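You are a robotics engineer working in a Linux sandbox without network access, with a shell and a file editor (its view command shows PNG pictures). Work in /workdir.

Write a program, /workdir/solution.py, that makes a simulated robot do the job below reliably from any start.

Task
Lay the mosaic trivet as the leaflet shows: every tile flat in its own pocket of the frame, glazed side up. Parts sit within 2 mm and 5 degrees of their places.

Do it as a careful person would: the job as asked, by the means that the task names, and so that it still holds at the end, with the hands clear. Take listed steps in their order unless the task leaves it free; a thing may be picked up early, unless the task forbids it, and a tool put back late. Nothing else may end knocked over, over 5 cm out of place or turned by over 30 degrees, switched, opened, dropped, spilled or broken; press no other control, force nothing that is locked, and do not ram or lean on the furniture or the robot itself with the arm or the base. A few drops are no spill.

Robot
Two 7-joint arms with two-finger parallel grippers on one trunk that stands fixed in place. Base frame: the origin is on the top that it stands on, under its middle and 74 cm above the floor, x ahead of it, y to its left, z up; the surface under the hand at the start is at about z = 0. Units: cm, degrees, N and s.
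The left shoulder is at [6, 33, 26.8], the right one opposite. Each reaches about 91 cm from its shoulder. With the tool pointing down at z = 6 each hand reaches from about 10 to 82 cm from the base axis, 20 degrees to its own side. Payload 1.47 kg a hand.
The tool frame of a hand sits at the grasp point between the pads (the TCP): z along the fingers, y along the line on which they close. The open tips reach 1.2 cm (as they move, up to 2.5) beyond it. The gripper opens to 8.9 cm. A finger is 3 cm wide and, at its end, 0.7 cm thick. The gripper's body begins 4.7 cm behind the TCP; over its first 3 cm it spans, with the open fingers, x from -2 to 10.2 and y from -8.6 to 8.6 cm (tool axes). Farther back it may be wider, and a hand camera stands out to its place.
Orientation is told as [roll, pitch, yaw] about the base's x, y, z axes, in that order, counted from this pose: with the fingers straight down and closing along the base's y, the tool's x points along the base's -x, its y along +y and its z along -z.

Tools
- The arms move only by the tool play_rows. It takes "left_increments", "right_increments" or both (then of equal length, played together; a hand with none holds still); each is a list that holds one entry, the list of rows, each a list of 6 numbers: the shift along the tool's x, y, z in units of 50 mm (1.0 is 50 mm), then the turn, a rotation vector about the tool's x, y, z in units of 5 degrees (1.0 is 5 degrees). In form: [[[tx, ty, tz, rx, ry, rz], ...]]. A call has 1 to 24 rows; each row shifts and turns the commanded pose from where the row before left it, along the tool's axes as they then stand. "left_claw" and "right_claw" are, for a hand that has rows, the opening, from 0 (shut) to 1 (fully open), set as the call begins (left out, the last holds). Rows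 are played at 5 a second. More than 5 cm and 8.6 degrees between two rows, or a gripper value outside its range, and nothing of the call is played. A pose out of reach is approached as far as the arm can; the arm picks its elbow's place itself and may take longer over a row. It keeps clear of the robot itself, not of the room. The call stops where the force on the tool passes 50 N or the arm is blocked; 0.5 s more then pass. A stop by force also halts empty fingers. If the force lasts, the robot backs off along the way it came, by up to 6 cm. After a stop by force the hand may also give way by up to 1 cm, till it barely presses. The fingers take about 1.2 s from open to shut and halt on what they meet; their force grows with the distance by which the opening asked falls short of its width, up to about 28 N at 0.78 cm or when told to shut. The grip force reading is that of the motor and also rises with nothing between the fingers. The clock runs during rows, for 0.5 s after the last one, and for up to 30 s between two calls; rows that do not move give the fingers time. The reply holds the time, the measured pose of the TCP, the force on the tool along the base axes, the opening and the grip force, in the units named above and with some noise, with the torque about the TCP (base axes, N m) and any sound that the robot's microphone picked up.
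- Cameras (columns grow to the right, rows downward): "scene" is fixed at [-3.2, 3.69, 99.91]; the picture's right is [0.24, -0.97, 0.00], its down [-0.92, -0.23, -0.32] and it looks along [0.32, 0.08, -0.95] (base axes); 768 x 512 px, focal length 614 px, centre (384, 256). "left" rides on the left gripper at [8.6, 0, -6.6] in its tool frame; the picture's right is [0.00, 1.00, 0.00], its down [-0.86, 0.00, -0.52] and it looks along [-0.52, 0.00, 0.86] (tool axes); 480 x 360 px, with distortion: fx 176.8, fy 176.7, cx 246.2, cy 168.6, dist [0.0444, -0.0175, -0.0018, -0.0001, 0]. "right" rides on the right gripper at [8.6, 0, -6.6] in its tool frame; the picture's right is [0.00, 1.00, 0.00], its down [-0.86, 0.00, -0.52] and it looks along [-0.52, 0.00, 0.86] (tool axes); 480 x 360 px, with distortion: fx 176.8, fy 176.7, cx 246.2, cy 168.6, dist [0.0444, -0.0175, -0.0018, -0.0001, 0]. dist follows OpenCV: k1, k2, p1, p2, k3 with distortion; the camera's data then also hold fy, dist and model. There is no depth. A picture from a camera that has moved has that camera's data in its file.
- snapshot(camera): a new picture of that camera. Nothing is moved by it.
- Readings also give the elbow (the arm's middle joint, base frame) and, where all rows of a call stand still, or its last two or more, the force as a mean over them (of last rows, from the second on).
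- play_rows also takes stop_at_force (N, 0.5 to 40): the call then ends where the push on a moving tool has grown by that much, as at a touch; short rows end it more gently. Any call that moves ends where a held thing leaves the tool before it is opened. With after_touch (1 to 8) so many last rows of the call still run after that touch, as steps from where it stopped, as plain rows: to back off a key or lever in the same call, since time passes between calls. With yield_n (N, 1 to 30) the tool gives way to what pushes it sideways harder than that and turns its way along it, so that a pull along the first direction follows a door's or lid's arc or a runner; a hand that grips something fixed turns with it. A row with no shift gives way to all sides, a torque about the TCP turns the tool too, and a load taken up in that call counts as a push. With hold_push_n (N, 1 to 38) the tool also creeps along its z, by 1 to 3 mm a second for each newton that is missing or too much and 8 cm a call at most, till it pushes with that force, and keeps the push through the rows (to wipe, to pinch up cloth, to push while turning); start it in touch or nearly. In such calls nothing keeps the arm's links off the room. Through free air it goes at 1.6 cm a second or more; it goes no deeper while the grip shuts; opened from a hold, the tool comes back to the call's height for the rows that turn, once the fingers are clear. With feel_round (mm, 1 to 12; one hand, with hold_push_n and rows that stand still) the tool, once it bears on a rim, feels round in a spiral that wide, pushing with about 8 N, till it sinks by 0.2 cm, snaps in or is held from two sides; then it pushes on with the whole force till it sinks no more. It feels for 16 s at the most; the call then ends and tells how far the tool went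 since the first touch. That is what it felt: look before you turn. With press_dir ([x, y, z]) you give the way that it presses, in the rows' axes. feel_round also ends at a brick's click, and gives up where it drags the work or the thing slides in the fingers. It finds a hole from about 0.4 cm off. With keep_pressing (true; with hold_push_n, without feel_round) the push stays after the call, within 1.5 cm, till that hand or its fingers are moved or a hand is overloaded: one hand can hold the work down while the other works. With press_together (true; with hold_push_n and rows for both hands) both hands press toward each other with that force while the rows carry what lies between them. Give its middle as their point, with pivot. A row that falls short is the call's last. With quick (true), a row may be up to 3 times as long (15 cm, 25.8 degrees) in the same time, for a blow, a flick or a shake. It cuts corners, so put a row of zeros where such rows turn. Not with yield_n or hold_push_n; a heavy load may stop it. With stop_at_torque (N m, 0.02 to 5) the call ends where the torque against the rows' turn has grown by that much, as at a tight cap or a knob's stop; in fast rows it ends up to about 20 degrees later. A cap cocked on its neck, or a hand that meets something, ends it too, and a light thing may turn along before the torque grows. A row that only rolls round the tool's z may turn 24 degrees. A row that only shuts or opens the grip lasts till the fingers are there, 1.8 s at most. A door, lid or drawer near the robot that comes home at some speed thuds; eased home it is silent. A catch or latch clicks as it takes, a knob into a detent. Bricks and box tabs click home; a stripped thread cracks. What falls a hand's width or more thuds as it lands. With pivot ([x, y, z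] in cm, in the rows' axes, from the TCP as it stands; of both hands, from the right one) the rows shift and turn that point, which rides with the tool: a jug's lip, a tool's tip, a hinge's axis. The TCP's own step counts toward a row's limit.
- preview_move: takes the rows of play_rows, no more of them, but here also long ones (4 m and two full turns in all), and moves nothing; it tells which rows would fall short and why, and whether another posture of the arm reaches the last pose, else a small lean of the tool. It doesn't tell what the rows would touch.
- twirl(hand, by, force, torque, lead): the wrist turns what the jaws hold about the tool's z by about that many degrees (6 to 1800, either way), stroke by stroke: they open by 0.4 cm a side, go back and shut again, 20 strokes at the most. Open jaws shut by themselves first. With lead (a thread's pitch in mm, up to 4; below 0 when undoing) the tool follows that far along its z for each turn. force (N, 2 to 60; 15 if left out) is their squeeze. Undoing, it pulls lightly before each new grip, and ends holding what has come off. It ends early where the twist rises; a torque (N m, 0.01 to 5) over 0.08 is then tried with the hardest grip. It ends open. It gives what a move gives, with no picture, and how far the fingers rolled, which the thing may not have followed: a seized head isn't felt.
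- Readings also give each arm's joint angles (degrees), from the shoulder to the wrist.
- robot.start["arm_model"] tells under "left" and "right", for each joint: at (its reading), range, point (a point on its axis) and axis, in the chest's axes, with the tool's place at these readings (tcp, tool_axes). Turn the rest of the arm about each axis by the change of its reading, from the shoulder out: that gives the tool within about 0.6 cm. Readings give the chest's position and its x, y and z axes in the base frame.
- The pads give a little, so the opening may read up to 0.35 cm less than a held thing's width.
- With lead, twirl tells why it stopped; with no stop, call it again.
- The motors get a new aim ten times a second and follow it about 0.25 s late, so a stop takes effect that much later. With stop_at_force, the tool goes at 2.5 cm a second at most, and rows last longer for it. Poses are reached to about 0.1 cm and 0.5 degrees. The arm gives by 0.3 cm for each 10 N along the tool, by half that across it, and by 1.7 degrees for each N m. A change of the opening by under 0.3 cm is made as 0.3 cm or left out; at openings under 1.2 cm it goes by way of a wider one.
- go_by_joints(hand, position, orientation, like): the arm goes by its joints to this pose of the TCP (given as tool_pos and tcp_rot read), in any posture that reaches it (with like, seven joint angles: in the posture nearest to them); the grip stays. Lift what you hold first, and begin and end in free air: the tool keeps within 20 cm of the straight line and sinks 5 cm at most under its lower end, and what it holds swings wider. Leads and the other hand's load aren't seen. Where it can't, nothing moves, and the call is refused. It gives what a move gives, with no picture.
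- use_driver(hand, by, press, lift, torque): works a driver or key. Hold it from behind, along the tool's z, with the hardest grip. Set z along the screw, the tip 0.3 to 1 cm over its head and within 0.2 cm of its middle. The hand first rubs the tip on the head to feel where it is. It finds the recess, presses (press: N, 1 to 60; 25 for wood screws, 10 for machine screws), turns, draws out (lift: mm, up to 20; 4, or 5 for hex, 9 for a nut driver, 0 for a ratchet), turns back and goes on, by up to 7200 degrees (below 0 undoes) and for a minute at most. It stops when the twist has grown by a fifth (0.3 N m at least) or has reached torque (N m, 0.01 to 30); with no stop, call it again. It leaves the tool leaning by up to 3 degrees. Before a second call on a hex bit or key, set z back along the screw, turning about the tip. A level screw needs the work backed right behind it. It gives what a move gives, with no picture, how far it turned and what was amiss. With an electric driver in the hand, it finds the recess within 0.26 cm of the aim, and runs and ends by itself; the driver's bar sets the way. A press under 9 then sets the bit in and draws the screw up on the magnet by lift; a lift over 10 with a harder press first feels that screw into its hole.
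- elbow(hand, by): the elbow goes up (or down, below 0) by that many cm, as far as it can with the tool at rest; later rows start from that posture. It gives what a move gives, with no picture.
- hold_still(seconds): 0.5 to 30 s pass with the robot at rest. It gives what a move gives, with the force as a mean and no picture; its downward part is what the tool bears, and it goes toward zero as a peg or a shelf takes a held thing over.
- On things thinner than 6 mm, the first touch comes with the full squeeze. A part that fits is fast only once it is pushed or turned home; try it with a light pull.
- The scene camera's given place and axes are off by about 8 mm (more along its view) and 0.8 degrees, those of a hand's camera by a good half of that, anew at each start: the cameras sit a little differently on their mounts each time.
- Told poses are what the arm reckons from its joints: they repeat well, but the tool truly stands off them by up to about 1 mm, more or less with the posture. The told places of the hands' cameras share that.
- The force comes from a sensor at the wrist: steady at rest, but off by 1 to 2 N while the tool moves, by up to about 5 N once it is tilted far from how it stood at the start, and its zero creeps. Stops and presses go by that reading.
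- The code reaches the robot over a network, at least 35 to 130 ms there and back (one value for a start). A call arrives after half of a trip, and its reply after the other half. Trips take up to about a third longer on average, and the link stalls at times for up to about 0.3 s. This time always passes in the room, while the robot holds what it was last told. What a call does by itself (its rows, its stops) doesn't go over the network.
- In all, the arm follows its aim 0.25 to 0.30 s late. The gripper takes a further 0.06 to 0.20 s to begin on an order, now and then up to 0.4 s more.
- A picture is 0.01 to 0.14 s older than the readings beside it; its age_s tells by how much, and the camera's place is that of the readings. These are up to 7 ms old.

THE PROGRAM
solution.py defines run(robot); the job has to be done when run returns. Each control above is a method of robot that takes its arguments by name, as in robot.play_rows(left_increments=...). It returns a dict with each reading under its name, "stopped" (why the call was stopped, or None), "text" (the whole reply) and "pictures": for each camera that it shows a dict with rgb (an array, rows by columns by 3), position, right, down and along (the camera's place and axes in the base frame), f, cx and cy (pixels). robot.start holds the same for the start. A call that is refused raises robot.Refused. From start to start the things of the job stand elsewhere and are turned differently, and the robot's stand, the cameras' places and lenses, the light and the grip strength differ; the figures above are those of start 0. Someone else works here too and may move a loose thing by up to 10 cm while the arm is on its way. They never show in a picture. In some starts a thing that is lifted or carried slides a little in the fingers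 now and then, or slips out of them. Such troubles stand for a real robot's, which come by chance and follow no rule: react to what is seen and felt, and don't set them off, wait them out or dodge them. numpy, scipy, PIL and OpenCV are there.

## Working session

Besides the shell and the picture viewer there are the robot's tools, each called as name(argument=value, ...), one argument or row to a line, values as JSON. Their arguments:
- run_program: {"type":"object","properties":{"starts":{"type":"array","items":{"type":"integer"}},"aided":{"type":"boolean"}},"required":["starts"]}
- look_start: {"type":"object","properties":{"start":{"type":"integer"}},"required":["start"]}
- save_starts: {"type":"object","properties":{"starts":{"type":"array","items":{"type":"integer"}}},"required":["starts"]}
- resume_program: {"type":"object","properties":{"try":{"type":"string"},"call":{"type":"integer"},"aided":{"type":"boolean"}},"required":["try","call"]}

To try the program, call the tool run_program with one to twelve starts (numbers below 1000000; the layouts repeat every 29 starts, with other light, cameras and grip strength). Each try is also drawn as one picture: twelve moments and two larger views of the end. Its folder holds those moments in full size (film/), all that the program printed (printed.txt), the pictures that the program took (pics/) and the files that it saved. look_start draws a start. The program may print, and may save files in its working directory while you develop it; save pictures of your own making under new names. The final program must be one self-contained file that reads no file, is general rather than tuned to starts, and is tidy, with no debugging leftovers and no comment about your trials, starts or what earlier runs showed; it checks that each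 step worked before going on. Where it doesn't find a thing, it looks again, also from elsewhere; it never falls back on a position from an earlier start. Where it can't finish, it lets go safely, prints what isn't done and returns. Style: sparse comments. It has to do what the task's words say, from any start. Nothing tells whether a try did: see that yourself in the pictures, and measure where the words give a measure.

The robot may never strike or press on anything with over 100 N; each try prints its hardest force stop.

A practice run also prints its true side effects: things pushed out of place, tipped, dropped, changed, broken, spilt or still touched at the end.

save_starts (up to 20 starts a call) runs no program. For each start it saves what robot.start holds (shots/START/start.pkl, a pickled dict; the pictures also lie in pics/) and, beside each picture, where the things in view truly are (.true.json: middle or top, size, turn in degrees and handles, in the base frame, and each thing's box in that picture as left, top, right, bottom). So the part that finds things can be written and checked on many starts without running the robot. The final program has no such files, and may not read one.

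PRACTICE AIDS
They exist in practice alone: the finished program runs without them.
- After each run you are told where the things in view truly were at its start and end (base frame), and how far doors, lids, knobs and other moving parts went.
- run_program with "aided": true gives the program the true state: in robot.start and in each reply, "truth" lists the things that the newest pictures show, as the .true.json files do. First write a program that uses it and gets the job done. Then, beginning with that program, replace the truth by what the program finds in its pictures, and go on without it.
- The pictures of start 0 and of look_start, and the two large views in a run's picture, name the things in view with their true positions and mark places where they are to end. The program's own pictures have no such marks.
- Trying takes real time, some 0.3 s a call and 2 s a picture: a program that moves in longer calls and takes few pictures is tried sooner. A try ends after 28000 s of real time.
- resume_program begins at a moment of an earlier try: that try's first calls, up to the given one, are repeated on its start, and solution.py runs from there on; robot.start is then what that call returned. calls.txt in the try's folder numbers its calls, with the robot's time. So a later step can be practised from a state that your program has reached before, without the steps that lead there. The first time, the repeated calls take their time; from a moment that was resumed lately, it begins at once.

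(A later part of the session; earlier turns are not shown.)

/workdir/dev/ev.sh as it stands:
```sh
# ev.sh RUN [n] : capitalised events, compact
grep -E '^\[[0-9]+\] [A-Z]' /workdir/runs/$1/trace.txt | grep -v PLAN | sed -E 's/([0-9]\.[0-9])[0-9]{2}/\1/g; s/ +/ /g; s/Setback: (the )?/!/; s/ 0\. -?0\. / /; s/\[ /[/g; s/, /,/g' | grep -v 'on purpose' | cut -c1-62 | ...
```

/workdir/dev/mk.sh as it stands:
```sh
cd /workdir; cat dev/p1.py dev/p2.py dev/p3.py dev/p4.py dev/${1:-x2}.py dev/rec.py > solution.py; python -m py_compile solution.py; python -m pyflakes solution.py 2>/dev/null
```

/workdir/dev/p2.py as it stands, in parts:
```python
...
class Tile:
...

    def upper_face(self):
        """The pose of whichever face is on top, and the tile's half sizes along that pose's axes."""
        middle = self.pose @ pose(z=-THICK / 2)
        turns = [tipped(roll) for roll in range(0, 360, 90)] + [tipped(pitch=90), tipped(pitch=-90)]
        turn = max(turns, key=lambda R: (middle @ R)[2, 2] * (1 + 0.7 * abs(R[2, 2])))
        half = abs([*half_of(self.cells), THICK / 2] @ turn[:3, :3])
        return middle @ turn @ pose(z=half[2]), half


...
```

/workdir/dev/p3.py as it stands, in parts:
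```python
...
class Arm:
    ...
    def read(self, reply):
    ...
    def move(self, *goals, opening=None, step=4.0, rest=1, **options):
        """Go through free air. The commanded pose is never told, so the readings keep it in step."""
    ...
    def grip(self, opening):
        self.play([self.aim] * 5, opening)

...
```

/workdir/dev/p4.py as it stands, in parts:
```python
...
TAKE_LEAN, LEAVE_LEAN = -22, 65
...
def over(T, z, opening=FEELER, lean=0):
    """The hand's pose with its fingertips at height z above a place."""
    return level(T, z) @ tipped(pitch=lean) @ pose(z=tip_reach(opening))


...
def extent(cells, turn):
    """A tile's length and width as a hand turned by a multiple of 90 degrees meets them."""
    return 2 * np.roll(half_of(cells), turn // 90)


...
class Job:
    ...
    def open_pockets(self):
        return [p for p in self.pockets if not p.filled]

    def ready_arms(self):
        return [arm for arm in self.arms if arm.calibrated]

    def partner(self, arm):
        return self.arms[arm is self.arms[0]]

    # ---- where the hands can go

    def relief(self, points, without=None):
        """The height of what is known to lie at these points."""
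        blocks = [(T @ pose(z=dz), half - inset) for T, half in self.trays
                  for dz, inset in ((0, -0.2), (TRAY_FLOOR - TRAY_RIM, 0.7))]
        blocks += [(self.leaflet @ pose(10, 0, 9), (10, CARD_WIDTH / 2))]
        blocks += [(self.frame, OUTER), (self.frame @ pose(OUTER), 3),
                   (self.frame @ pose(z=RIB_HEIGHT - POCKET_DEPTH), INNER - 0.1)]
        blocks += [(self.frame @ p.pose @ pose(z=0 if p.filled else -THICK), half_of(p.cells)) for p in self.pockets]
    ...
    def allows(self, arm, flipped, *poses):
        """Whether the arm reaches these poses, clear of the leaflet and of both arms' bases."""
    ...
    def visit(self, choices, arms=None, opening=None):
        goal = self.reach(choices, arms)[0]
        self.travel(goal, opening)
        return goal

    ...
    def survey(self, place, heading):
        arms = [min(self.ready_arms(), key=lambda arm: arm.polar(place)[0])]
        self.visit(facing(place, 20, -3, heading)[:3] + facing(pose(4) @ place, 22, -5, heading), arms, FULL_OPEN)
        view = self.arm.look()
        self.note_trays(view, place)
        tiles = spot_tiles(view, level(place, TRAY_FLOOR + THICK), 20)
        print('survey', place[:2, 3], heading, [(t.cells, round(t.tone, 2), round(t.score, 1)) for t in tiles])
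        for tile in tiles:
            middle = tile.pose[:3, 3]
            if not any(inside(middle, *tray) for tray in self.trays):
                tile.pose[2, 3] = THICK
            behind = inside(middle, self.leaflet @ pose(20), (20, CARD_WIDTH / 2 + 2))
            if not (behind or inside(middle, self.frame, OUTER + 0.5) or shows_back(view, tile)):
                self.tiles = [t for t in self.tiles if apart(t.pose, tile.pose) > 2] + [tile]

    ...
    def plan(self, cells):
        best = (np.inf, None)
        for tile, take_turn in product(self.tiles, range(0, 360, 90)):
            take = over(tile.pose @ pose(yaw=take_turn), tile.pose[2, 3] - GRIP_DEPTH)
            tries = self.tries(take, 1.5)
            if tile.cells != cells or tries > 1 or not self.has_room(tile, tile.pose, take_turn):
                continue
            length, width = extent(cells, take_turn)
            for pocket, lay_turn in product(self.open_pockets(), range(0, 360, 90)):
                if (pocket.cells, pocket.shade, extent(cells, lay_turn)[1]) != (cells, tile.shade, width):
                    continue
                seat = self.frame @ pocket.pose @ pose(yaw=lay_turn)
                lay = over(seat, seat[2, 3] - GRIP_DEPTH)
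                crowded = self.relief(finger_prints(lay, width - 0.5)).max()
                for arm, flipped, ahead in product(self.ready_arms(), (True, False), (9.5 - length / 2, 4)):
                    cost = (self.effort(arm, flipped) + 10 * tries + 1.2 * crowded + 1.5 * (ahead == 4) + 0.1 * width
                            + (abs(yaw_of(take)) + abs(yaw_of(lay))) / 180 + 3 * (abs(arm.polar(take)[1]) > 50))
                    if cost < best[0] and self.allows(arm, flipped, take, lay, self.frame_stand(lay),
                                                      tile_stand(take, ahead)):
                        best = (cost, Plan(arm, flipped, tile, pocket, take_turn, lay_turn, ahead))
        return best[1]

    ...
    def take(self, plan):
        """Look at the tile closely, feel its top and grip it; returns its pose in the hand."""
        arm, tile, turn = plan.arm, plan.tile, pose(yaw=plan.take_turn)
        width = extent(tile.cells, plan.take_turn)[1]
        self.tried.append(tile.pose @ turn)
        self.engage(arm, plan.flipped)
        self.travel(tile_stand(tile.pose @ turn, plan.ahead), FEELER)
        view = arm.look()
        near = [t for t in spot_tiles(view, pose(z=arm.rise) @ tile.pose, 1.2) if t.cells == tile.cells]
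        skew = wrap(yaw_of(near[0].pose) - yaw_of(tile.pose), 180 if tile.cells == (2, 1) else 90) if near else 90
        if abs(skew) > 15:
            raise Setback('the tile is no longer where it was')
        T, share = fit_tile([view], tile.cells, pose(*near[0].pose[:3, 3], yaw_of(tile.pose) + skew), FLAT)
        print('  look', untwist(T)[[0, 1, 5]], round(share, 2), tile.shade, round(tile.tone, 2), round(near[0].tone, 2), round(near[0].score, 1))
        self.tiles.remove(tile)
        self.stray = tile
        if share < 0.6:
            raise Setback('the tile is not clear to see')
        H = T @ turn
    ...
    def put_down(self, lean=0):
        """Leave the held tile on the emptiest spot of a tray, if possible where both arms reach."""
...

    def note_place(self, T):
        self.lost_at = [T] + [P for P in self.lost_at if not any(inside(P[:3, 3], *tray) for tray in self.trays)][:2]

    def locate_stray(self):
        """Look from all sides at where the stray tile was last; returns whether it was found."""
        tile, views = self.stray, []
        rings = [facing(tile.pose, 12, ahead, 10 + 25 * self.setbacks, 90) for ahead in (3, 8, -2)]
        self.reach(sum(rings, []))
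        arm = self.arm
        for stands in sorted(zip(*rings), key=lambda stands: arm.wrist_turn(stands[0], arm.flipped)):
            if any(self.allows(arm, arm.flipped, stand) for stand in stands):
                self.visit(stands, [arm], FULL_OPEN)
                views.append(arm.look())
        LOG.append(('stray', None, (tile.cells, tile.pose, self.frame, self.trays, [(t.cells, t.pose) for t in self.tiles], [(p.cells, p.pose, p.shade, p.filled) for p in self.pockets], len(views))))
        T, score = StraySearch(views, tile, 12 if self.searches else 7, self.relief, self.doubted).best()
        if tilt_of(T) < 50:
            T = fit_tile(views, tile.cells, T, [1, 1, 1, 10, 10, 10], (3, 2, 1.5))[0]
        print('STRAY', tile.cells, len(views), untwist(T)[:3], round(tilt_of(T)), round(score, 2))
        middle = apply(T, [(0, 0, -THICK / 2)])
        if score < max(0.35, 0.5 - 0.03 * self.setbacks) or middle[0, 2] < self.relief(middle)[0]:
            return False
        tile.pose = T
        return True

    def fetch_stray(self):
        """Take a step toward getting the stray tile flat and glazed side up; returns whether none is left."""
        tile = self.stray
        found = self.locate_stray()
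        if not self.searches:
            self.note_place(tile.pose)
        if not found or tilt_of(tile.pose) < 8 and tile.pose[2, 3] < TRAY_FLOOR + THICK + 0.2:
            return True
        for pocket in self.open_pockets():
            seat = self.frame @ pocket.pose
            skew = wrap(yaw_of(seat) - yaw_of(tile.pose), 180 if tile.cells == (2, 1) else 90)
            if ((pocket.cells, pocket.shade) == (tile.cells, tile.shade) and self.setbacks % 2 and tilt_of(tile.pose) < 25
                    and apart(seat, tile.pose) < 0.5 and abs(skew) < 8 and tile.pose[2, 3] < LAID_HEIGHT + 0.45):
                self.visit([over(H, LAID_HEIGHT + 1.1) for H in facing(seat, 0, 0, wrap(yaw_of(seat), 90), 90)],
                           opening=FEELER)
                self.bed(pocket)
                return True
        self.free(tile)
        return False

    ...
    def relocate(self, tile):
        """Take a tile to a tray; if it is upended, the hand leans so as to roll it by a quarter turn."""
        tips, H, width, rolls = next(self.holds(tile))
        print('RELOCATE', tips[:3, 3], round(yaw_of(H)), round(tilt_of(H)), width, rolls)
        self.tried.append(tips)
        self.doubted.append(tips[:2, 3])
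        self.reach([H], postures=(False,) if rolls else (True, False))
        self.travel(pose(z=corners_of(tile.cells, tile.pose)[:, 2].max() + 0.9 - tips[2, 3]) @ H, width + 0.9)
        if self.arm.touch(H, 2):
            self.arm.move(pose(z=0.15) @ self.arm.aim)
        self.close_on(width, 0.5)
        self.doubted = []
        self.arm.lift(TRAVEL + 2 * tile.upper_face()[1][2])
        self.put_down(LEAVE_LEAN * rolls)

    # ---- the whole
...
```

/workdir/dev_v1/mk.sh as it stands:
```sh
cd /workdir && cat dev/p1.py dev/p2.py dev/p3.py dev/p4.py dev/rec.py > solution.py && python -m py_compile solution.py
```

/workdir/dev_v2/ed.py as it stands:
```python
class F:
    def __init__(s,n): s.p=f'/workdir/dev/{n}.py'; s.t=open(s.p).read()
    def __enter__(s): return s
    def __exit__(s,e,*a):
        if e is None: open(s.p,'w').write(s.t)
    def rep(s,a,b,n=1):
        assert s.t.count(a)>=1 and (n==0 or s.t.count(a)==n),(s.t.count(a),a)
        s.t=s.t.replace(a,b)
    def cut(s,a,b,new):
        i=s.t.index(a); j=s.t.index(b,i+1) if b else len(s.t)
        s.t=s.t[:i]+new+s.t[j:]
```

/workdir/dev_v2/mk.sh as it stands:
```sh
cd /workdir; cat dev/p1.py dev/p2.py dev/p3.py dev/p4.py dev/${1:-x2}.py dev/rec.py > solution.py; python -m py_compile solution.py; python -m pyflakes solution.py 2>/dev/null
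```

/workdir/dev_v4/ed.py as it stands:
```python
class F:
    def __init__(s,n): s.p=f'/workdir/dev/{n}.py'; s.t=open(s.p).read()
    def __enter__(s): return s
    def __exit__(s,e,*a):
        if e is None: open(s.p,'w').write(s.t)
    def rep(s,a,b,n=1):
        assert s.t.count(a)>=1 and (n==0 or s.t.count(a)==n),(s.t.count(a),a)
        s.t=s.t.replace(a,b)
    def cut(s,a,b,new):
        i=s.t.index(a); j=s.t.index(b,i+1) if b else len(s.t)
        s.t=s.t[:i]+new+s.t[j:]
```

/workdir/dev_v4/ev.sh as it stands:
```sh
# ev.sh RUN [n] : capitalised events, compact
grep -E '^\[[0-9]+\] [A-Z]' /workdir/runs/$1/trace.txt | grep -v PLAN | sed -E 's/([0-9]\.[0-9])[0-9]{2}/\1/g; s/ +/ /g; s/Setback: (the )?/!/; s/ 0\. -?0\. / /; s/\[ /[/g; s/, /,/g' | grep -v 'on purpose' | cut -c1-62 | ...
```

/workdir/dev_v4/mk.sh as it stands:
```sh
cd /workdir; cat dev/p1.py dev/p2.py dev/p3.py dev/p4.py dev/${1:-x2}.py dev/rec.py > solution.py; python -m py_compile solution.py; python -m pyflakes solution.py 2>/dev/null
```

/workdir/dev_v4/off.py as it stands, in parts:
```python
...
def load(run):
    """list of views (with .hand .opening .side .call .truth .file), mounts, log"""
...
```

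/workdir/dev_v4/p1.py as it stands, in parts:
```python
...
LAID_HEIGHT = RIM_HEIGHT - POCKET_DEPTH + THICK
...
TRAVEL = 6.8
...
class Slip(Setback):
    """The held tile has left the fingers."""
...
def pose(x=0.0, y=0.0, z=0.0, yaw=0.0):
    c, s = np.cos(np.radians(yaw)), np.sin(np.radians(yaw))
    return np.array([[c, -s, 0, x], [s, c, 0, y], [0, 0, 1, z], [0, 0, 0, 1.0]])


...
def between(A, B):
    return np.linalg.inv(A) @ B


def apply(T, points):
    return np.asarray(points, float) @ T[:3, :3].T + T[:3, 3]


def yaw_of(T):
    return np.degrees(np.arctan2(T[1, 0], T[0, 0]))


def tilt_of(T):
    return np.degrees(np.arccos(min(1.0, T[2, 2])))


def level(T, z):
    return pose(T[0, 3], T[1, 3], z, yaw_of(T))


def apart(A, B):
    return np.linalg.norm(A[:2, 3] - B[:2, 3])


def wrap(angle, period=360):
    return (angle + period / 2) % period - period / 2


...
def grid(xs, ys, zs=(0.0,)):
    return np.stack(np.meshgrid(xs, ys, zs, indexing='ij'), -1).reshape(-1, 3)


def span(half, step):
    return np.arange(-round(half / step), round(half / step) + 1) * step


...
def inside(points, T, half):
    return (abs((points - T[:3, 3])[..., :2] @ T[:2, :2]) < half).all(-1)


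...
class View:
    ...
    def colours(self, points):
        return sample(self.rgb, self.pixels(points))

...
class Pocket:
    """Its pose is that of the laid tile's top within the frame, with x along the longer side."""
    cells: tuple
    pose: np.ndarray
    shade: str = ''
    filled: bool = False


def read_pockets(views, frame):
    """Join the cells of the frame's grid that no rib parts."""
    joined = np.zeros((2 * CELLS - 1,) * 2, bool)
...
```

```bash
cd /workdir/dev && python - <<'E'
from ed import F
with F('p4') as f:
    f.cut("    def note_place(self, T):","    def locate_stray(self):",'''    def note_place(self, T):
        """Remember where a tile was left, along with the last such places off the trays."""
        self.lost_at = [T] + [P for P in self.lost_at if apart(P, T) > 6 and not self.on_tray(P)][:2]

''')
    f.rep("""            if not any(inside(middle, *tray) for tray in self.trays):
""","""            if not self.on_tray(tile.pose):
""")
    f.rep("""    # ---- where the hands can go
""","""    def on_tray(self, T):
        return any(inside(T[:3, 3], *tray) for tray in self.trays)

    # ---- where the hands can go
""")
    f.rep("""        self.put_down(LEAVE_LEAN * rolls)
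""","""        held = between(H, tile.pose)[:3, :3]
        self.put_down(LEAVE_LEAN * rolls)
        tile.pose[:3, :3] = tile.pose[:3, :3] @ held
""")
    f.cut("        for pocket in self.open_pockets():\n            seat = self.frame @ pocket.pose\n","                self.visit([over(H, LAID_HEIGHT + 1.1)",'''        low = tilt_of(tile.pose) < 25 and tile.pose[2, 3] < LAID_HEIGHT + 0.45
        for pocket in self.open_pockets() if low and self.setbacks % 2 else []:
            seat = self.frame @ pocket.pose
            if pocket.takes(tile) and apart(seat, tile.pose) < 0.5 and abs(tile.skew_to(seat)) < 8:
''')
    f.rep("""        skew = wrap(yaw_of(near[0].pose) - yaw_of(tile.pose), 180 if tile.cells == (2, 1) else 90) if near else 90
""","""        skew = tile.skew_to(near[0].pose) if near else 90
""")
    f.rep("""                if (pocket.cells, pocket.shade, extent(cells, lay_turn)[1]) != (cells, tile.shade, width):
""","""                if not pocket.takes(tile) or extent(cells, lay_turn)[1] != width:
""")
with F('p1') as f:
    f.rep("""    filled: bool = False
""","""    filled: bool = False

    def takes(self, tile):
        return (self.cells, self.shade) == (tile.cells, tile.shade)
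""")
with F('p2') as f:
    f.rep("""    def upper_face(self):
""","""    def skew_to(self, T):
        return wrap(yaw_of(T) - yaw_of(self.pose), 180 if self.cells == (2, 1) else 90)

    def upper_face(self):
""")
E
cat > x6.py <<'E'

_state = {}
def FAULT(job):
    rng = _state.setdefault('rng', np.random.default_rng(int(1000 * job.robot.start['left_tool_pos'][0] + job.robot.start['pictures']['left']['rgb'].sum())))
    cells = job.stray.cells
    if cells in _state or cells == (2, 2):
        return np.eye(4)
    arm = job.arm
    tray, half = max(job.trays, key=lambda t: t[0][1, 3] * (1 if cells == (2, 1) or rng.random() < 0.6 else -1))
    for _ in range(20):
        x = rng.uniform(-7, 7)
        ys = np.arange(9.5, 18, 0.1) * np.sign(tray[1, 3] - job.frame[1, 3])
        P = apply(job.frame, grid((x,), ys))
        P = P[job.relief(P) == 0]
        if len(P) < 3:
            continue
        H = pose(*P.mean(0)[:2], TRAVEL - 1, yaw_of(job.frame) + wrap(job.turn, 180))
        if job.allows(arm, arm.flipped, H):
            _state[cells] = 1
            arm.move(level(H, TRAVEL), H)
            arm.held_width = 0
            print('DROP', H[:2, 3].round(1), len(P) / 10)
            arm.grip(arm.opening + 0.6)
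            raise Slip('dropped on purpose')
    return np.eye(4)

_take = Job.take
def take(self, plan):
    self.turn = plan.take_turn
    return _take(self, plan)
Job.take = take
E
bash mk.sh x6
```

```text
(no output)
```

run_program(
  starts=[46,49,48,43,17,20],
  aided=true,
)

```text
start 46: the program ran to its end; ended at 2061 s after 795 calls; force stops 0; side effects: none; picture: runs/026_start46/film.png
truly, at the start (base frame, cm): trivet frame middle [31.0, 20.0, 1.1], turned -90.0 degrees; large black tile middle [37.7, 53.7, 0.9], turned -4.0 degrees; large white tile middle [37.7, 1.7, 0.9], turned -86.0 degrees; large grey tile middle [22.3, 38.3, 0.9], turned -88.0 degrees; large black tile middle [27.0, -15.5, 0.9], turned 119.0 degrees; oblong white tile middle [37.7, 38.3, 0.9], turned -84.0 degrees; oblong black tile middle [20.9, -13.0, 0.9], turned 87.0 degrees; oblong white tile middle [29.0, 46.8, 0.9], turned 141.0 degrees; oblong black tile middle [28.7, -6.0, 0.9], turned -154.0 degrees; oblong white tile middle [22.3, 53.7, 0.9], turned -94.0 degrees; oblong grey tile middle [22.3, 1.7, 0.9], turned -7.0 degrees; small grey tile middle [35.7, 43.6, 0.9], turned 167.0 degrees; small grey tile middle [41.5, -5.1, 0.9], turned -59.0 degrees; small white tile middle [32.1, 56.7, 0.9], turned 175.0 degrees; small grey tile middle [30.0, 1.7, 0.9], turned -97.0 degrees; small black tile middle [30.0, 38.3, 0.9], turned -86.0 degrees
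truly, at the end (base frame, cm): trivet frame middle [31.0, 19.9, 1.1], turned -91.0 degrees; large black tile middle [24.3, 14.8, 2.0], turned -1.0 degrees; large white tile middle [32.1, 14.7, 2.0], turned -1.0 degrees; large grey tile middle [27.0, 22.5, 2.0], turned 0.0 degrees; large black tile middle [34.8, 25.1, 2.0], turned 179.0 degrees; oblong white tile middle [24.3, 18.7, 2.0], turned -1.0 degrees; oblong black tile middle [36.0, 17.3, 2.0], turned 89.0 degrees; oblong white tile middle [34.7, 21.1, 2.0], turned 179.0 degrees; oblong black tile middle [30.9, 20.0, 2.0], turned -91.0 degrees; oblong white tile middle [29.6, 26.4, 2.0], turned -180.0 degrees; oblong grey tile middle [23.1, 25.2, 2.0], turned 90.0 degrees; small grey tile middle [33.5, 18.6, 2.0], turned 89.0 degrees; small grey tile middle [36.0, 13.3, 2.0], turned -91.0 degrees; small white tile middle [23.1, 21.3, 2.0], turned 89.0 degrees; small grey tile middle [28.2, 13.4, 2.0], turned -91.0 degrees; small black tile middle [28.2, 16.0, 2.0], turned -91.0 degrees
[792] The mosaic is laid.

start 49: the program ran to its end; ended at 2223 s after 842 calls; force stops 0; side effects: none; picture: runs/026_start49/film.png
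truly, at the start (base frame, cm): trivet frame middle [31.0, 20.0, 1.1], turned -90.0 degrees; large black tile middle [39.1, 55.0, 0.9], turned 118.0 degrees; large white tile middle [37.7, 1.7, 0.9], turned -86.0 degrees; large grey tile middle [22.3, 38.3, 0.9], turned -88.0 degrees; large black tile middle [23.3, -12.2, 0.9], turned 175.0 degrees; oblong white tile middle [37.7, 38.3, 0.9], turned -84.0 degrees; oblong black tile middle [36.8, -6.4, 0.9], turned 77.0 degrees; oblong white tile middle [30.0, 46.0, 0.9], turned -3.0 degrees; oblong black tile middle [31.0, -7.1, 0.9], turned -176.0 degrees; oblong white tile middle [23.7, 50.8, 0.9], turned -6.0 degrees; oblong grey tile middle [22.3, 1.7, 0.9], turned -7.0 degrees; small grey tile middle [26.4, 57.3, 0.9], turned 17.0 degrees; small grey tile middle [41.7, -5.2, 0.9], turned -78.0 degrees; small white tile middle [31.2, 52.0, 0.9], turned 42.0 degrees; small grey tile middle [30.0, 1.7, 0.9], turned -97.0 degrees; small black tile middle [30.0, 38.3, 0.9], turned -86.0 degrees
truly, at the end (base frame, cm): trivet frame middle [31.5, 19.4, 1.1], turned -96.0 degrees; large black tile middle [35.8, 24.2, 2.0], turned 84.0 degrees; large white tile middle [32.1, 14.1, 2.0], turned -96.0 degrees; large grey tile middle [27.7, 22.5, 2.0], turned -96.0 degrees; large black tile middle [24.3, 15.0, 2.0], turned 174.0 degrees; oblong white tile middle [35.3, 20.3, 2.0], turned -6.0 degrees; oblong black tile middle [36.2, 16.3, 2.0], turned -96.0 degrees; oblong white tile middle [30.7, 26.0, 2.0], turned -6.0 degrees; oblong black tile middle [31.3, 19.4, 2.0], turned -96.0 degrees; oblong white tile middle [24.7, 18.8, 2.0], turned -6.0 degrees; oblong grey tile middle [24.1, 25.4, 2.0], turned 84.0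 degrees; small grey tile middle [33.7, 17.9, 2.0], turned 84.0 degrees; small grey tile middle [28.1, 13.2, 2.0], turned -6.0 degrees; small white tile middle [23.7, 21.5, 2.0], turned -6.0 degrees; small grey tile middle [28.6, 18.4, 2.0], turned -96.0 degrees; small black tile middle [28.3, 15.8, 2.0], turned 174.0 degrees
[839] The mosaic is laid.

start 48: the program ran to its end; ended at 1714 s after 654 calls; force stops 0; side effects: none; picture: runs/026_start48/film.png
truly, at the start (base frame, cm): trivet frame middle [36.0, 15.0, 1.1], turned -90.0 degrees; large black tile middle [41.1, 49.8, 0.9], turned 157.0 degrees; large white tile middle [42.9, -2.2, 0.9], turned -86.0 degrees; large grey tile middle [27.3, 33.3, 0.9], turned -88.0 degrees; large black tile middle [27.3, -17.4, 0.9], turned 6.0 degrees; oblong white tile middle [42.7, 33.3, 0.9], turned -84.0 degrees; oblong black tile middle [44.9, -10.9, 0.9], turned 80.0 degrees; oblong white tile middle [31.2, 48.0, 0.9], turned 89.0 degrees; oblong black tile middle [35.1, -9.8, 0.9], turned -97.0 degrees; oblong white tile middle [27.3, 48.7, 0.9], turned -94.0 degrees; oblong grey tile middle [27.5, -2.0, 0.9], turned -8.0 degrees; small grey tile middle [42.7, 41.0, 0.9], turned -83.0 degrees; small grey tile middle [32.8, -15.3, 0.9], turned 102.0 degrees; small white tile middle [33.8, 37.8, 0.9], turned 57.0 degrees; small grey tile middle [35.2, -2.1, 0.9], turned -97.0 degrees; small black tile middle [35.0, 33.3, 0.9], turned -86.0 degrees
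truly, at the end (base frame, cm): trivet frame middle [36.0, 14.9, 1.1], turned -91.0 degrees; large black tile middle [39.8, 20.0, 2.0], turned 180.0 degrees; large white tile middle [37.1, 9.7, 2.0], turned -1.0 degrees; large grey tile middle [31.9, 17.5, 2.0], turned -1.0 degrees; large black tile middle [29.3, 9.7, 2.0], turned 89.0 degrees; oblong white tile middle [29.3, 13.7, 2.0], turned -1.0 degrees; oblong black tile middle [35.8, 14.9, 2.0], turned -91.0 degrees; oblong white tile middle [39.7, 16.1, 2.0], turned -1.0 degrees; oblong black tile middle [40.9, 12.2, 2.0], turned 89.0 degrees; oblong white tile middle [34.6, 21.4, 2.0], turned 179.0 degrees; oblong grey tile middle [28.0, 20.2, 2.0], turned -91.0 degrees; small grey tile middle [40.9, 8.3, 2.0], turned 0.0 degrees; small grey tile middle [33.1, 8.4, 2.0], turned 179.0 degrees; small white tile middle [28.0, 16.3, 2.0], turned -1.0 degrees; small grey tile middle [33.2, 13.6, 2.0], turned -91.0 degrees; small black tile middle [33.1, 11.1, 2.0], turned -1.0 degrees
[652] The mosaic is laid.

start 43: the program ran to its end; ended at 1731 s after 661 calls; force stops 0; side effects: none; picture: runs/026_start43/film.png
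truly, at the start (base frame, cm): trivet frame middle [31.0, 5.0, 1.1], turned -90.0 degrees; large black tile middle [37.7, 38.7, 0.9], turned -4.0 degrees; large white tile middle [38.6, -13.2, 0.9], turned -87.0 degrees; large grey tile middle [22.3, 23.3, 0.9], turned -88.0 degrees; large black tile middle [22.8, -28.1, 0.9], turned 5.0 degrees; oblong white tile middle [37.7, 23.3, 0.9], turned -84.0 degrees; oblong black tile middle [38.2, -28.5, 0.9], turned -98.0 degrees; oblong white tile middle [31.4, 28.3, 0.9], turned -169.0 degrees; oblong black tile middle [33.5, -22.3, 0.9], turned 19.0 degrees; oblong white tile middle [22.1, 40.8, 0.9], turned 62.0 degrees; oblong grey tile middle [23.2, -12.7, 0.9], turned -9.0 degrees; small grey tile middle [37.7, 31.0, 0.9], turned -83.0 degrees; small grey tile middle [40.4, -19.0, 0.9], turned 106.0 degrees; small white tile middle [30.0, 38.7, 0.9], turned -5.0 degrees; small grey tile middle [30.9, -12.9, 0.9], turned -98.0 degrees; small black tile middle [30.0, 23.3, 0.9], turned -86.0 degrees
truly, at the end (base frame, cm): trivet frame middle [30.9, 4.9, 1.1], turned -89.0 degrees; large black tile middle [24.3, -0.3, 2.0], turned 1.0 degrees; large white tile middle [32.1, -0.2, 2.0], turned 0.0 degrees; large grey tile middle [26.8, 7.5, 2.0], turned -89.0 degrees; large black tile middle [34.6, 10.2, 2.0], turned 91.0 degrees; oblong white tile middle [29.4, 11.4, 2.0], turned 1.0 degrees; oblong black tile middle [30.8, 4.9, 2.0], turned -89.0 degrees; oblong white tile middle [34.6, 6.2, 2.0], turned 1.0 degrees; oblong black tile middle [36.0, 2.4, 2.0], turned 91.0 degrees; oblong white tile middle [24.3, 3.6, 2.0], turned 1.0 degrees; oblong grey tile middle [22.9, 10.0, 2.0], turned 91.0 degrees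; small grey tile middle [33.3, 3.7, 2.0], turned 1.0 degrees; small grey tile middle [36.0, -1.5, 2.0], turned 90.0 degrees; small white tile middle [22.9, 6.1, 2.0], turned -89.0 degrees; small grey tile middle [28.2, -1.6, 2.0], turned -90.0 degrees; small black tile middle [25.5, 11.3, 2.0], turned -89.0 degrees
[658] The mosaic is laid.

start 17: the program ran to its end; ended at 2261 s after 826 calls; force stops 0; side effects: none; picture: runs/026_start17/film.png
truly, at the start (base frame, cm): trivet frame middle [31.0, 20.0, 1.1], turned -90.0 degrees; large black tile middle [37.7, 53.7, 0.9], turned -4.0 degrees; large white tile middle [37.7, 1.7, 0.9], turned -86.0 degrees; large grey tile middle [22.3, 38.3, 0.9], turned -88.0 degrees; large black tile middle [27.0, -15.5, 0.9], turned 119.0 degrees; oblong white tile middle [37.7, 38.3, 0.9], turned -84.0 degrees; oblong black tile middle [20.9, -13.0, 0.9], turned 87.0 degrees; oblong white tile middle [29.0, 46.8, 0.9], turned 141.0 degrees; oblong black tile middle [28.7, -6.0, 0.9], turned -154.0 degrees; oblong white tile middle [22.3, 53.7, 0.9], turned -94.0 degrees; oblong grey tile middle [22.3, 1.7, 0.9], turned -7.0 degrees; small grey tile middle [35.7, 43.6, 0.9], turned 167.0 degrees; small grey tile middle [41.5, -5.1, 0.9], turned -59.0 degrees; small white tile middle [32.1, 56.7, 0.9], turned 175.0 degrees; small grey tile middle [30.0, 1.7, 0.9], turned -97.0 degrees; small black tile middle [30.0, 38.3, 0.9], turned -86.0 degrees
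truly, at the end (base frame, cm): trivet frame middle [24.2, 18.6, 1.1], turned -95.0 degrees; large black tile middle [37.7, 53.7, 0.9], turned -4.0 degrees; large white tile middle [37.7, 1.7, 0.9], turned -86.0 degrees; large grey tile middle [22.3, 38.3, 0.9], turned -88.0 degrees; large black tile middle [27.0, -15.5, 0.9], turned 119.0 degrees; oblong white tile middle [37.7, 38.3, 0.9], turned -84.0 degrees; oblong black tile middle [20.9, -13.0, 0.9], turned 87.0 degrees; oblong white tile middle [29.0, 46.8, 0.9], turned 141.0 degrees; oblong black tile middle [28.7, -6.0, 0.9], turned -154.0 degrees; oblong grey tile middle [22.3, 1.7, 0.9], turned -7.0 degrees; small grey tile middle [21.3, 17.6, 2.0], turned 175.0 degrees; small grey tile middle [20.9, 12.4, 2.0], turned 85.0 degrees; small white tile middle [36.8, -7.9, 0.9], turned 90.0 degrees; small grey tile middle [26.5, 17.1, 2.0], turned -95.0 degrees; small black tile middle [29.8, 2.2, 0.9], turned 180.0 degrees; small grey tile middle [28.7, 11.7, 2.0], turned 176.0 degrees
[823] Not done: the fingers get no hold of the tiles that are due. Tiles still to lay: large black, oblong white, sm

start 20: the program ran to its end; ended at 2881 s after 1091 calls; force stops 0; side effects: none; picture: runs/026_start20/film.png
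truly, at the start (base frame, cm): trivet frame middle [31.0, 20.0, 1.1], turned -90.0 degrees; large black tile middle [39.1, 55.0, 0.9], turned 118.0 degrees; large white tile middle [37.7, 1.7, 0.9], turned -86.0 degrees; large grey tile middle [22.3, 38.3, 0.9], turned -88.0 degrees; large black tile middle [23.3, -12.2, 0.9], turned 175.0 degrees; oblong white tile middle [37.7, 38.3, 0.9], turned -84.0 degrees; oblong black tile middle [36.8, -6.4, 0.9], turned 77.0 degrees; oblong white tile middle [30.0, 46.0, 0.9], turned -3.0 degrees; oblong black tile middle [31.0, -7.1, 0.9], turned -176.0 degrees; oblong white tile middle [23.7, 50.8, 0.9], turned -6.0 degrees; oblong grey tile middle [22.3, 1.7, 0.9], turned -7.0 degrees; small grey tile middle [26.4, 57.3, 0.9], turned 17.0 degrees; small grey tile middle [41.7, -5.2, 0.9], turned -78.0 degrees; small white tile middle [31.2, 52.0, 0.9], turned 42.0 degrees; small grey tile middle [30.0, 1.7, 0.9], turned -97.0 degrees; small black tile middle [30.0, 38.3, 0.9], turned -86.0 degrees
truly, at the end (base frame, cm): trivet frame middle [31.5, 19.7, 1.1], turned -94.0 degrees; large black tile middle [35.6, 24.6, 2.0], turned 175.0 degrees; large white tile middle [32.2, 14.4, 2.0], turned -4.0 degrees; large grey tile middle [27.6, 22.6, 2.0], turned -4.0 degrees; large black tile middle [24.4, 15.0, 2.0], turned 175.0 degrees; oblong white tile middle [35.3, 20.7, 2.0], turned -4.0 degrees; oblong black tile middle [36.3, 16.7, 2.0], turned -94.0 degrees; oblong white tile middle [30.5, 26.3, 2.0], turned -4.0 degrees; oblong black tile middle [31.3, 19.7, 2.0], turned -94.0 degrees; oblong white tile middle [24.7, 18.9, 2.0], turned -4.0 degrees; oblong grey tile middle [23.9, 25.5, 2.0], turned 86.0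 degrees; small grey tile middle [33.8, 18.2, 2.0], turned 86.0 degrees; small grey tile middle [36.0, 12.8, 2.0], turned -4.0 degrees; small white tile middle [23.7, 21.5, 2.0], turned -4.0 degrees; small grey tile middle [28.6, 18.6, 2.0], turned -94.0 degrees; small black tile middle [28.4, 16.0, 2.0], turned -4.0 degrees
[1088] The mosaic is laid.
```

```bash
cd /workdir && for r in 17 46 49 20 43 48; do echo $r; bash dev/ev.sh 026_start$r 400; done; grep -E 'found frame|PLAN' runs/026_start17/trace.txt | cut -c1-120 | head -14; cat runs/026_start17/printed.txt
```

```text
17
[26] !frame has moved;[74] !no arm reaches the place;[101] !no arm reaches the place;[128] !no arm reaches the place;[154] DROP [30.7 30. ] 4.8;[262] SLIDE [32.0 56.7 1.4 ] [-0.97 -0.2 0. ];[272] !fingers get no hold of the tiles that are due;[296] !no arm reaches the place;[323] !no arm reaches the place;[350] !no arm reaches the place;[366] SLIDE [30.6 30.6 1. ] [-0.9 -0.1 0. ];[376] !fingers get no hold of the tiles that are due;[387] SLIDE [41.5 -4.9 1.4 ] [-3.2 1.1 0. ];[417] SLIDE [31.28 56.6 1.4 ] [-0.9 -0.2 0. ];[433] !fingers get no hold of the tiles that are due;[458] !no arm reaches the place;[485] !no arm reaches the place;[512] !no arm reaches the place;[531] RELOCATE [30.3 56.0 0.55 ] 84 0 2.4 False;[549] !fingers get no hold of the tiles that are due;[560] RELOCATE [36.8 -6.8 0.55 ] 0 0 2.4 False;[581] !fingers get no hold of the tiles that are due;[592] SLIDE [29.7 30.4 1. ] [1.3 -0.7 0. ];[605] !fingers get no hold of the tiles that are due;[616] RELOCATE [36.5 -6.7 0.55 ] 0 0 2.4 False;[640] !fingers get no hold of the tiles that are due;[654] RELOCATE [31.0 30.0 0.15 ] 78 0 2.4 False;[672] !fingers get no hold of the tiles that are due;[685] RELOCATE [37. -7.8 0.55 ] 6 0 2.4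 False;[703] !fingers get no hold of the tiles that are due;[715] RELOCATE [29.1 2.0 0.55 ] 0 0 2.4 False;[733] !fingers get no hold of the tiles that are due;[744] RELOCATE [29.6 2.1 0.55 ] 0 0 2.4 False;[762] !fingers get no hold of the tiles that are due;[773] RELOCATE [37.4 -7.7 0.55 ] 0 0 2.4 False;[794] !fingers get no hold of the tiles that are due;[805] RELOCATE [29.9 1.9 0.55 ] 0 0 2.4 False;[823] !fingers get no hold of the tiles that are due;[823] Not done: the fingers get no hold of the tiles that are ;
46
[70] DROP [27.9 31. ] 3.0;[85] STRAY (1,1) 4 [27.8 30.8 1.3] 29 0.8;[85] RELOCATE [28.0 30.8 1.9 ] 2 0 2.4 False;[93] !fingers did not close on the tile;[105] STRAY (1,1) 3 [28.1 30.8 1.1] 13 0.71;[105] RELOCATE [28.3 30.8 1.9 ] 1 0 2.4 False;[110] !fingers did not close on the tile;[122] STRAY (1,1) 3 [28.0 30.9 0.8] 10 0.61;[122] RELOCATE [28.1 30.9 1.9 ] 89 0 2.4 False;[126] !fingers did not close on the tile;[137] STRAY (1,1) 3 [28.1 30.9 1.22 ] 7 0.53;[242] SLIDE [32.03 56.61 1.4 ] [-0.5 -0.8 0. ];[275] SLIDE [28.0 31.4 1. ] [0.6 1.3 0. ];[287] !fingers get no hold of the tiles that are due;[301] SLIDE [41.5 -4.9 1.4 ] [-3.4 0.7 0. ];[331] SLIDE [27.9 31.5 1. ] [14.4 -1.0 0. ];[377] DROP [32.8 31.2] 3.7;[394] STRAY (2,1) 4 [32.7 31.2 0.9] 1 0.99;[511] SLIDE [32.4 31.58 1. ] [2.4 -0.4 0. ];[524] !fingers get no hold of the tiles that are due;[544] !stopped in row 7 (left hand): the force on the tool cha;[561] STRAY (2,1) 4 [34.5 30.8 0.96 ] 0 0.93;[569] SLIDE [34.2 31.08 1. ] [0.9 0.0 0. ];[581] !fingers get no hold of the tiles that are due;[595] RELOCATE [34.9 31.4 1. ] -89 0 5.0 False;[601] !fingers did not close on the tile;[618] STRAY (2,1) 4 [35.1 30.9 1.0] 1 0.9;[625] SLIDE [34.9 31.0 1. ] [0.9 0.07 0. ];[639] !fingers get no hold of the tiles that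 are due;[653] RELOCATE [35.7 31.2 0.15 ] -89 0 5.0 False;[759] SLIDE [27.0 -15.2 1.4 ] [1.1 1.0 0. ];[792] The mosaic is laid.;
49
[68] DROP [33.8 30.9] 2.9;[82] STRAY (1,1) 4 [33.3 30.7 0.9] 10 0.77;[82] RELOCATE [33.3 30.7 1.9 ] 4 0 2.4 False;[88] !fingers did not close on the tile;[102] STRAY (1,1) 4 [33.2 30.9 0.8] 17 0.66;[102] RELOCATE [33.2 30.9 1.9 ] -87 0 2.4 False;[110] !fingers did not close on the tile;[123] STRAY (1,1) 3 [33.2 30.7 1.0] 8 0.59;[188] SLIDE [26.1 57.2 1.4 ] [-1.6 -1.9 0. ];[242] SLIDE [33.1 31.1 1. ] [10.4 -1.0 0. ];[255] !fingers get no hold of the tiles that are due;[269] SLIDE [41.6 -5.0 1.4 ] [-6.6 -10.6 0. ];[274] !stopped in row 3 (right hand): the held thing left the ;[294] STRAY (1,1) 3 [38.0 -10.9 1.4] 3 0.75;[323] SLIDE [29.5 -16.5 1.4 ] [0.9 0.3 0. ];[358] SLIDE [38.9 30.4 1. ] [2.7 -1.1 0. ];[373] !fingers get no hold of the tiles that are due;[387] SLIDE [38.8 30.7 1. ] [2.5 -1.59 0. ];[401] !fingers get no hold of the tiles that are due;[415] SLIDE [40.44 30.2 1. ] [1.1 -1.6 0. ];[431] !fingers get no hold of the tiles that are due;[448] RELOCATE [41.4 28.7 0.15 ] 0 0 2.4 False;[502] DROP [28.8 30.8] 3.1;[505] !right arm fell short;[524] STRAY (2,1) 3 [28.75 30.8 0.9] 2 0.7;[639] SLIDE [28.8 31.3 1. ] [13.3 -1.8 0. ];[654] !fingers get no hold of the tiles that are due;[670] SLIDE [31.78 30.3 1. ] [7. 0. 0.];[682] !fingers get no hold of the tiles that are due;[696] SLIDE [36.2 30.4 1. ] [2.4 -0.3 0. ];[710] !fingers get no hold of the tiles that are due;[805] SLIDE [39.9 55.2 1.4 ] [-0.8 -1.2 0. ];[839] The mosaic is laid.;
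20
[70] DROP [35.8 31.1] 3.0;[86] STRAY (1,1) 4 [36.2 31.12 1.0] 12 0.75;[86] RELOCATE [36.3 31.1 1.9 ] 1 0 2.4 False;[91] !fingers did not close on the tile;[105] STRAY (1,1) 4 [36.3 31.2 0.9] 14 0.66;[105] RELOCATE [36.3 31.2 1. ] -90 0 2.4 False;[112] !fingers did not close on the tile;[125] STRAY (1,1) 3 [36.3 31.1 1.1] 3 0.61;[189] SLIDE [26.14 57.3 1.4 ] [-1.3 -2.12 0. ];[243] SLIDE [36.0 31.6 1. ] [6.1 -2.0 0. ];[264] !fingers get no hold of the tiles that are due;[280] SLIDE [29.3 -16.6 1.4 ] [0.8 0.5 0. ];[326] SLIDE [41.7 -5.4 1.4 ] [-6.1 -9.1 0. ];[372] SLIDE [36.2 31.57 1. ] [0.8 0.53 0. ];[385] !fingers get no hold of the tiles that are due;[397] SLIDE [36.1 31.0 1. ] [6.4 -1.1 0. ];[411] !fingers get no hold of the tiles that are due;[432] RELOCATE [40.9 30.6 1.9 ] -88 0 2.4 False;[436] !fingers did not close on the tile;[450] STRAY (1,1) 3 [41.4 30.0 1.0] 8 0.85;[457] RELOCATE [40.8 31.3 1. ] -88 0 2.4 False;[464] !fingers did not close on the tile;[481] STRAY (1,1) 4 [41.3 30.0 0.9] 9 0.75;[481] RELOCATE [41.4 29.9 0.1] 1 0 2.4 False;[503] STRAY (1,1) 3 [29.89 0.9 1.3] 12 0.74;[503] RELOCATE [29.8 0.9 0.4] 90 0 2.4 False;[524] STRAY (1,1) 3 [29.8 0.9 1.2] 14 0.75;[524] RELOCATE [29.8 0.9 0.4] 1 0 2.4 False;[545] STRAY (1,1) 3 [29.8 0.9 1.4] 4 0.74;[584] DROP [33.4 30.8] 3.3;[602] STRAY (2,1) 4 [33.2 30.8 0.91 ] 2 0.7;[691] PINCH 0 0.42;[723] SLIDE [33.0 31.2 1. ] [10.3 -1.4 0. ];[746] !fingers get no hold of the tiles that are due;[762] SLIDE [36.34 30.9 1. ] [4.9 -0.6 0. ];[774] !fingers get no hold of the tiles that are due;[792] SLIDE [40.7 29.9 1. ] [1.8 0.6 0. ];[803] !fingers get no hold of the tiles that are due;[817] RELOCATE [42.2 31.0 1. ] -3 0 2.4 False;[823] !fingers did not close on the tile;[839] STRAY (2,1) 3 [42.6 30.2 1. ] 5 0.76;[846] SLIDE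 [42.0 31.0 1. ] [-3.9 -0.5 0. ];[852] !stopped in row 14 (left hand): the held thing left the ;[867] SLIDE [39.3 29.9 1. ] [2.4 0.52 0. ];[887] !stopped in row 7 (left hand): the force on the tool cha;[900] STRAY (2,1) 3 [39.8 29.9 0.9] 6 0.77;[915] RELOCATE [39.5 30.1 1.9 ] 87 0 5.0 False;[920] !fingers did not close on the tile;[933] STRAY (2,1) 3 [39.8 29.8 1.21 ] 10 0.65;[933] RELOCATE [42.1 29.7 0.1] -3 0 2.4 False;[956] STRAY (2,1) 4 [26.3 1.9 1.4] 3 0.66;[1057] SLIDE [39.3 55.2 1.4 ] [-2. 0. 0.];[1088] The mosaic is laid.;
43
[74] DROP [24.2 15.9] 2.9;[87] STRAY (1,1) 4 [24.2 15.8 0.9] 1 0.81;[247] SLIDE [24.3 16.0 1. ] [-7.9 -0.5 0. ];[266] !fingers get no hold of the tiles that are due;[284] SLIDE [17.9 15.2 1. ] [-1.4 0.1 0. ];[299] !fingers get no hold of the tiles that are due;[313] SLIDE [16.8 15.9 1. ] [-1.3 -0.5 0. ];[368] DROP [30. 15.9] 2.9;[383] STRAY (2,1) 3 [29.8 15.8 0.9] 2 0.92;[501] SLIDE [29.9 16.3 1. ] [-14.9 -1.0 0. ];[612] !tile slipped out of the fingers;[632] STRAY (2,2) 3 [23.7 -28.1 1.3] 1 0.86;[658] The mosaic is laid.;
48
[71] DROP [33.1 26. ] 3.0;[85] STRAY (1,1) 4 [33.8 26.1 1.0] 2 0.92;[241] SLIDE [33.8 26.3 1. ] [0.6 1.3 0. ];[292] DROP [38.1 26.4] 3.7;[306] STRAY (2,1) 3 [38.0 26.4 1.0] 1 0.74;[429] SLIDE [37.85 26.6 1. ] [4.4 -0.6 0. ];[440] !fingers get no hold of the tiles that are due;[451] SLIDE [41.7 26.3 1. ] [1.8 -0.6 0. ];[464] !fingers get no hold of the tiles that are due;[477] SLIDE [43.3 26.0 1. ] [-1.4 -0.1 0. ];[491] !stopped in row 7 (right hand): the force on the tool ch;[505] STRAY (2,1) 3 [42.3 25.6 1.05 ] 4 0.85;[511] RELOCATE [41.9 25.4 0.15 ] 79 0 5.0 False;[652] The mosaic is laid.;
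[6] found frame [29.59  20.387  1.911  0.048 -0.216  0.206] 0.87
[29] found frame [22.806 18.697  1.963  0.118 -0.027 -4.565] 0.87
[80] found frame [22.762 18.621  2.173  0.185 -0.013 -4.619] 0.85
[107] found frame [22.789 18.654  2.194  0.226 -0.063 -4.564] 0.84
[134] found frame [22.788 18.661  2.206  0.234 -0.061 -4.552] 0.84
[141] PLAN left True (1, 1) black [29.896 38.468] [-1.3 -3.9] 0 0 8.3
[159] found frame [22.766 18.646  2.19   0.194 -0.272 -4.593] 0.83
[166] PLAN left True (1, 1) grey [35.639 43.708] [-1.3 -1.3] 270 0 8.3
[185] PLAN left True (1, 1) black [26.81  52.505] [-1.3 -3.9] 0 0 8.3
[205] PLAN left True (1, 1) grey [29.915  1.562] [ 3.9 -1.3] 90 0 8.3
[224] PLAN left True (1, 1) white [21.273 -5.226] [1.3 3.9] 180 0 8.3
[243] PLAN left True (1, 1) grey [ 33.419 -13.416] [ 6.5 -6.5] 180 0 8.3
[275] found frame [22.761 18.647  2.216  0.27  -0.386 -4.531] 0.83
[302] found frame [22.758 18.641  2.206  0.244 -0.357 -4.564] 0.83
[823] Not done: the fingers get no hold of the tiles that are due. Tiles still to lay: large black, oblong white, sm
```

View /workdir/runs/026_start17/film.png

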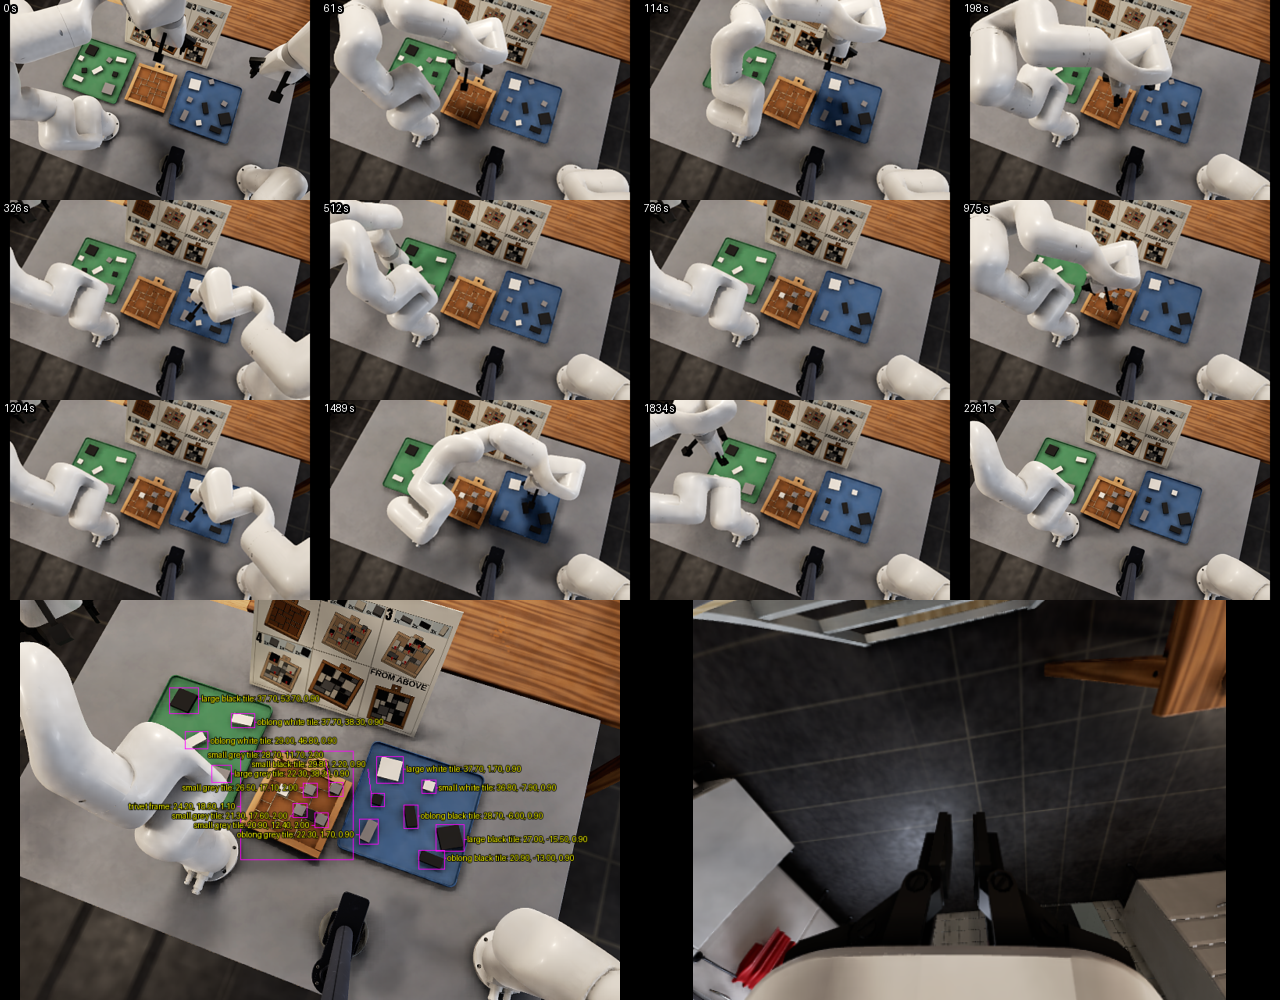

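```bash
cd /workdir && for d in runs/0[12]*; do [ -f $d/trace.txt ] && python - $d <<'E'
import sys,re,numpy as np
t=open(sys.argv[1]+'/trace.txt').read().split('\n')
P=[(l.split()[0],np.array(re.findall(r'-?\d+\.\d*',l)[:6],float)) for l in t if 'found frame' in l]
for (a,p),(b,q) in zip(P,P[1:]):
    if np.linalg.norm(p[:2]-q[:2])>1.5: print(sys.argv[1],b,p[[0,1,5]].round(1),q[[0,1,5]].round(1))
for i,l in enumerate(t):
    if 'no longer' in l or 'nothing was felt' in l:
        print(sys.argv[1],l[:40],[x[:60] for x in t[:i] if 'PLAN' in x][-1:],[x[:60] for x in t[i:] if 'PLAN' in x][:2])
E
done; python - <<'E'
import sys; sys.path.insert(0,'/workdir/dev')
from off import *
views,mounts,log=load('026_start48')
F=mounts['left'][1]
vs=[v for v in views if v.side=='left'][1:7]
ims=[]
for v in vs[:6]:
    xs=span(5,0.03); pts=grid(xs,xs).reshape(len(xs),len(xs),3)
    im=v.colours(apply(F@pose(11),pts))[...,::-1].clip(0,255).astype(np.uint8).copy()
    for k in range(-4,5):
        c=int(len(xs)/2+k/0.03); cv2.line(im,(c,0),(c,8),(0,255,255)); cv2.line(im,(0,c),(8,c),(0,255,255))
    ims.append(im)
cv2.imwrite('v/a.png',np.vstack([np.hstack(ims[:3]),np.hstack(ims[3:6])]))
t=vs[0].truth; t=t['things'] if isinstance(t,dict) else t
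print([a for a in t if 'frame' in a['name']])
E
```

```text
runs/017_start1 [36] [34.7 15.4 -0.2] [27.8 14.5 -2.4]
runs/018_start28 [462] Setback: nothing was felt where a  ['[457] PLAN left True (2, 1) white [42.901 28.261] [5.2 1.3] '] ['[480] PLAN left True (2, 1) white [44.367 33.14 ] [5.2 1.3] ', '[502] PLAN left True (2, 2) grey [27.366 28.224] [-2.6  2.6]']
runs/021_start44 [22] [29.2 15.2 -0. ] [23.  14.2 -0.4]
runs/022_start102 [96] Setback: nothing was felt where a s ['[91] PLAN left True (1, 1) grey [37.553 40.995] [ 3.9 -1.3] '] ['[114] PLAN right False (1, 1) grey [ 29.108 -18.121] [ 3.9 -', '[136] PLAN left True (1, 1) black [21.78  43.345] [-3.9  6.5']
runs/022_start104 [394] Setback: nothing was felt where a  ['[386] PLAN left True (2, 2) black [37.59  53.644] [-5.2 -5.2'] ['[413] PLAN left True (2, 2) black [29.096 49.525] [-5.2 -5.2', '[440] PLAN left True (2, 2) grey [22.123 38.456] [-2.6  2.6]']
runs/025_start45 [31] [35.4 15.1  0.2] [28.7 14.4  1.7]
runs/025_start48 [22] [34.3 15.4 -0. ] [29.3 16.7  0.1]
runs/026_start17 [29] [29.6 20.4  0.2] [22.8 18.7 -4.6]
[{'name': 'trivet frame', 'centre': [36.0, 15.0, 1.1], 'size': [18.8, 21.8, 2.1], 'yaw': -90.0, 'tilt': 0, 'foot_top_z': [0.0, 2.1]}]
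```

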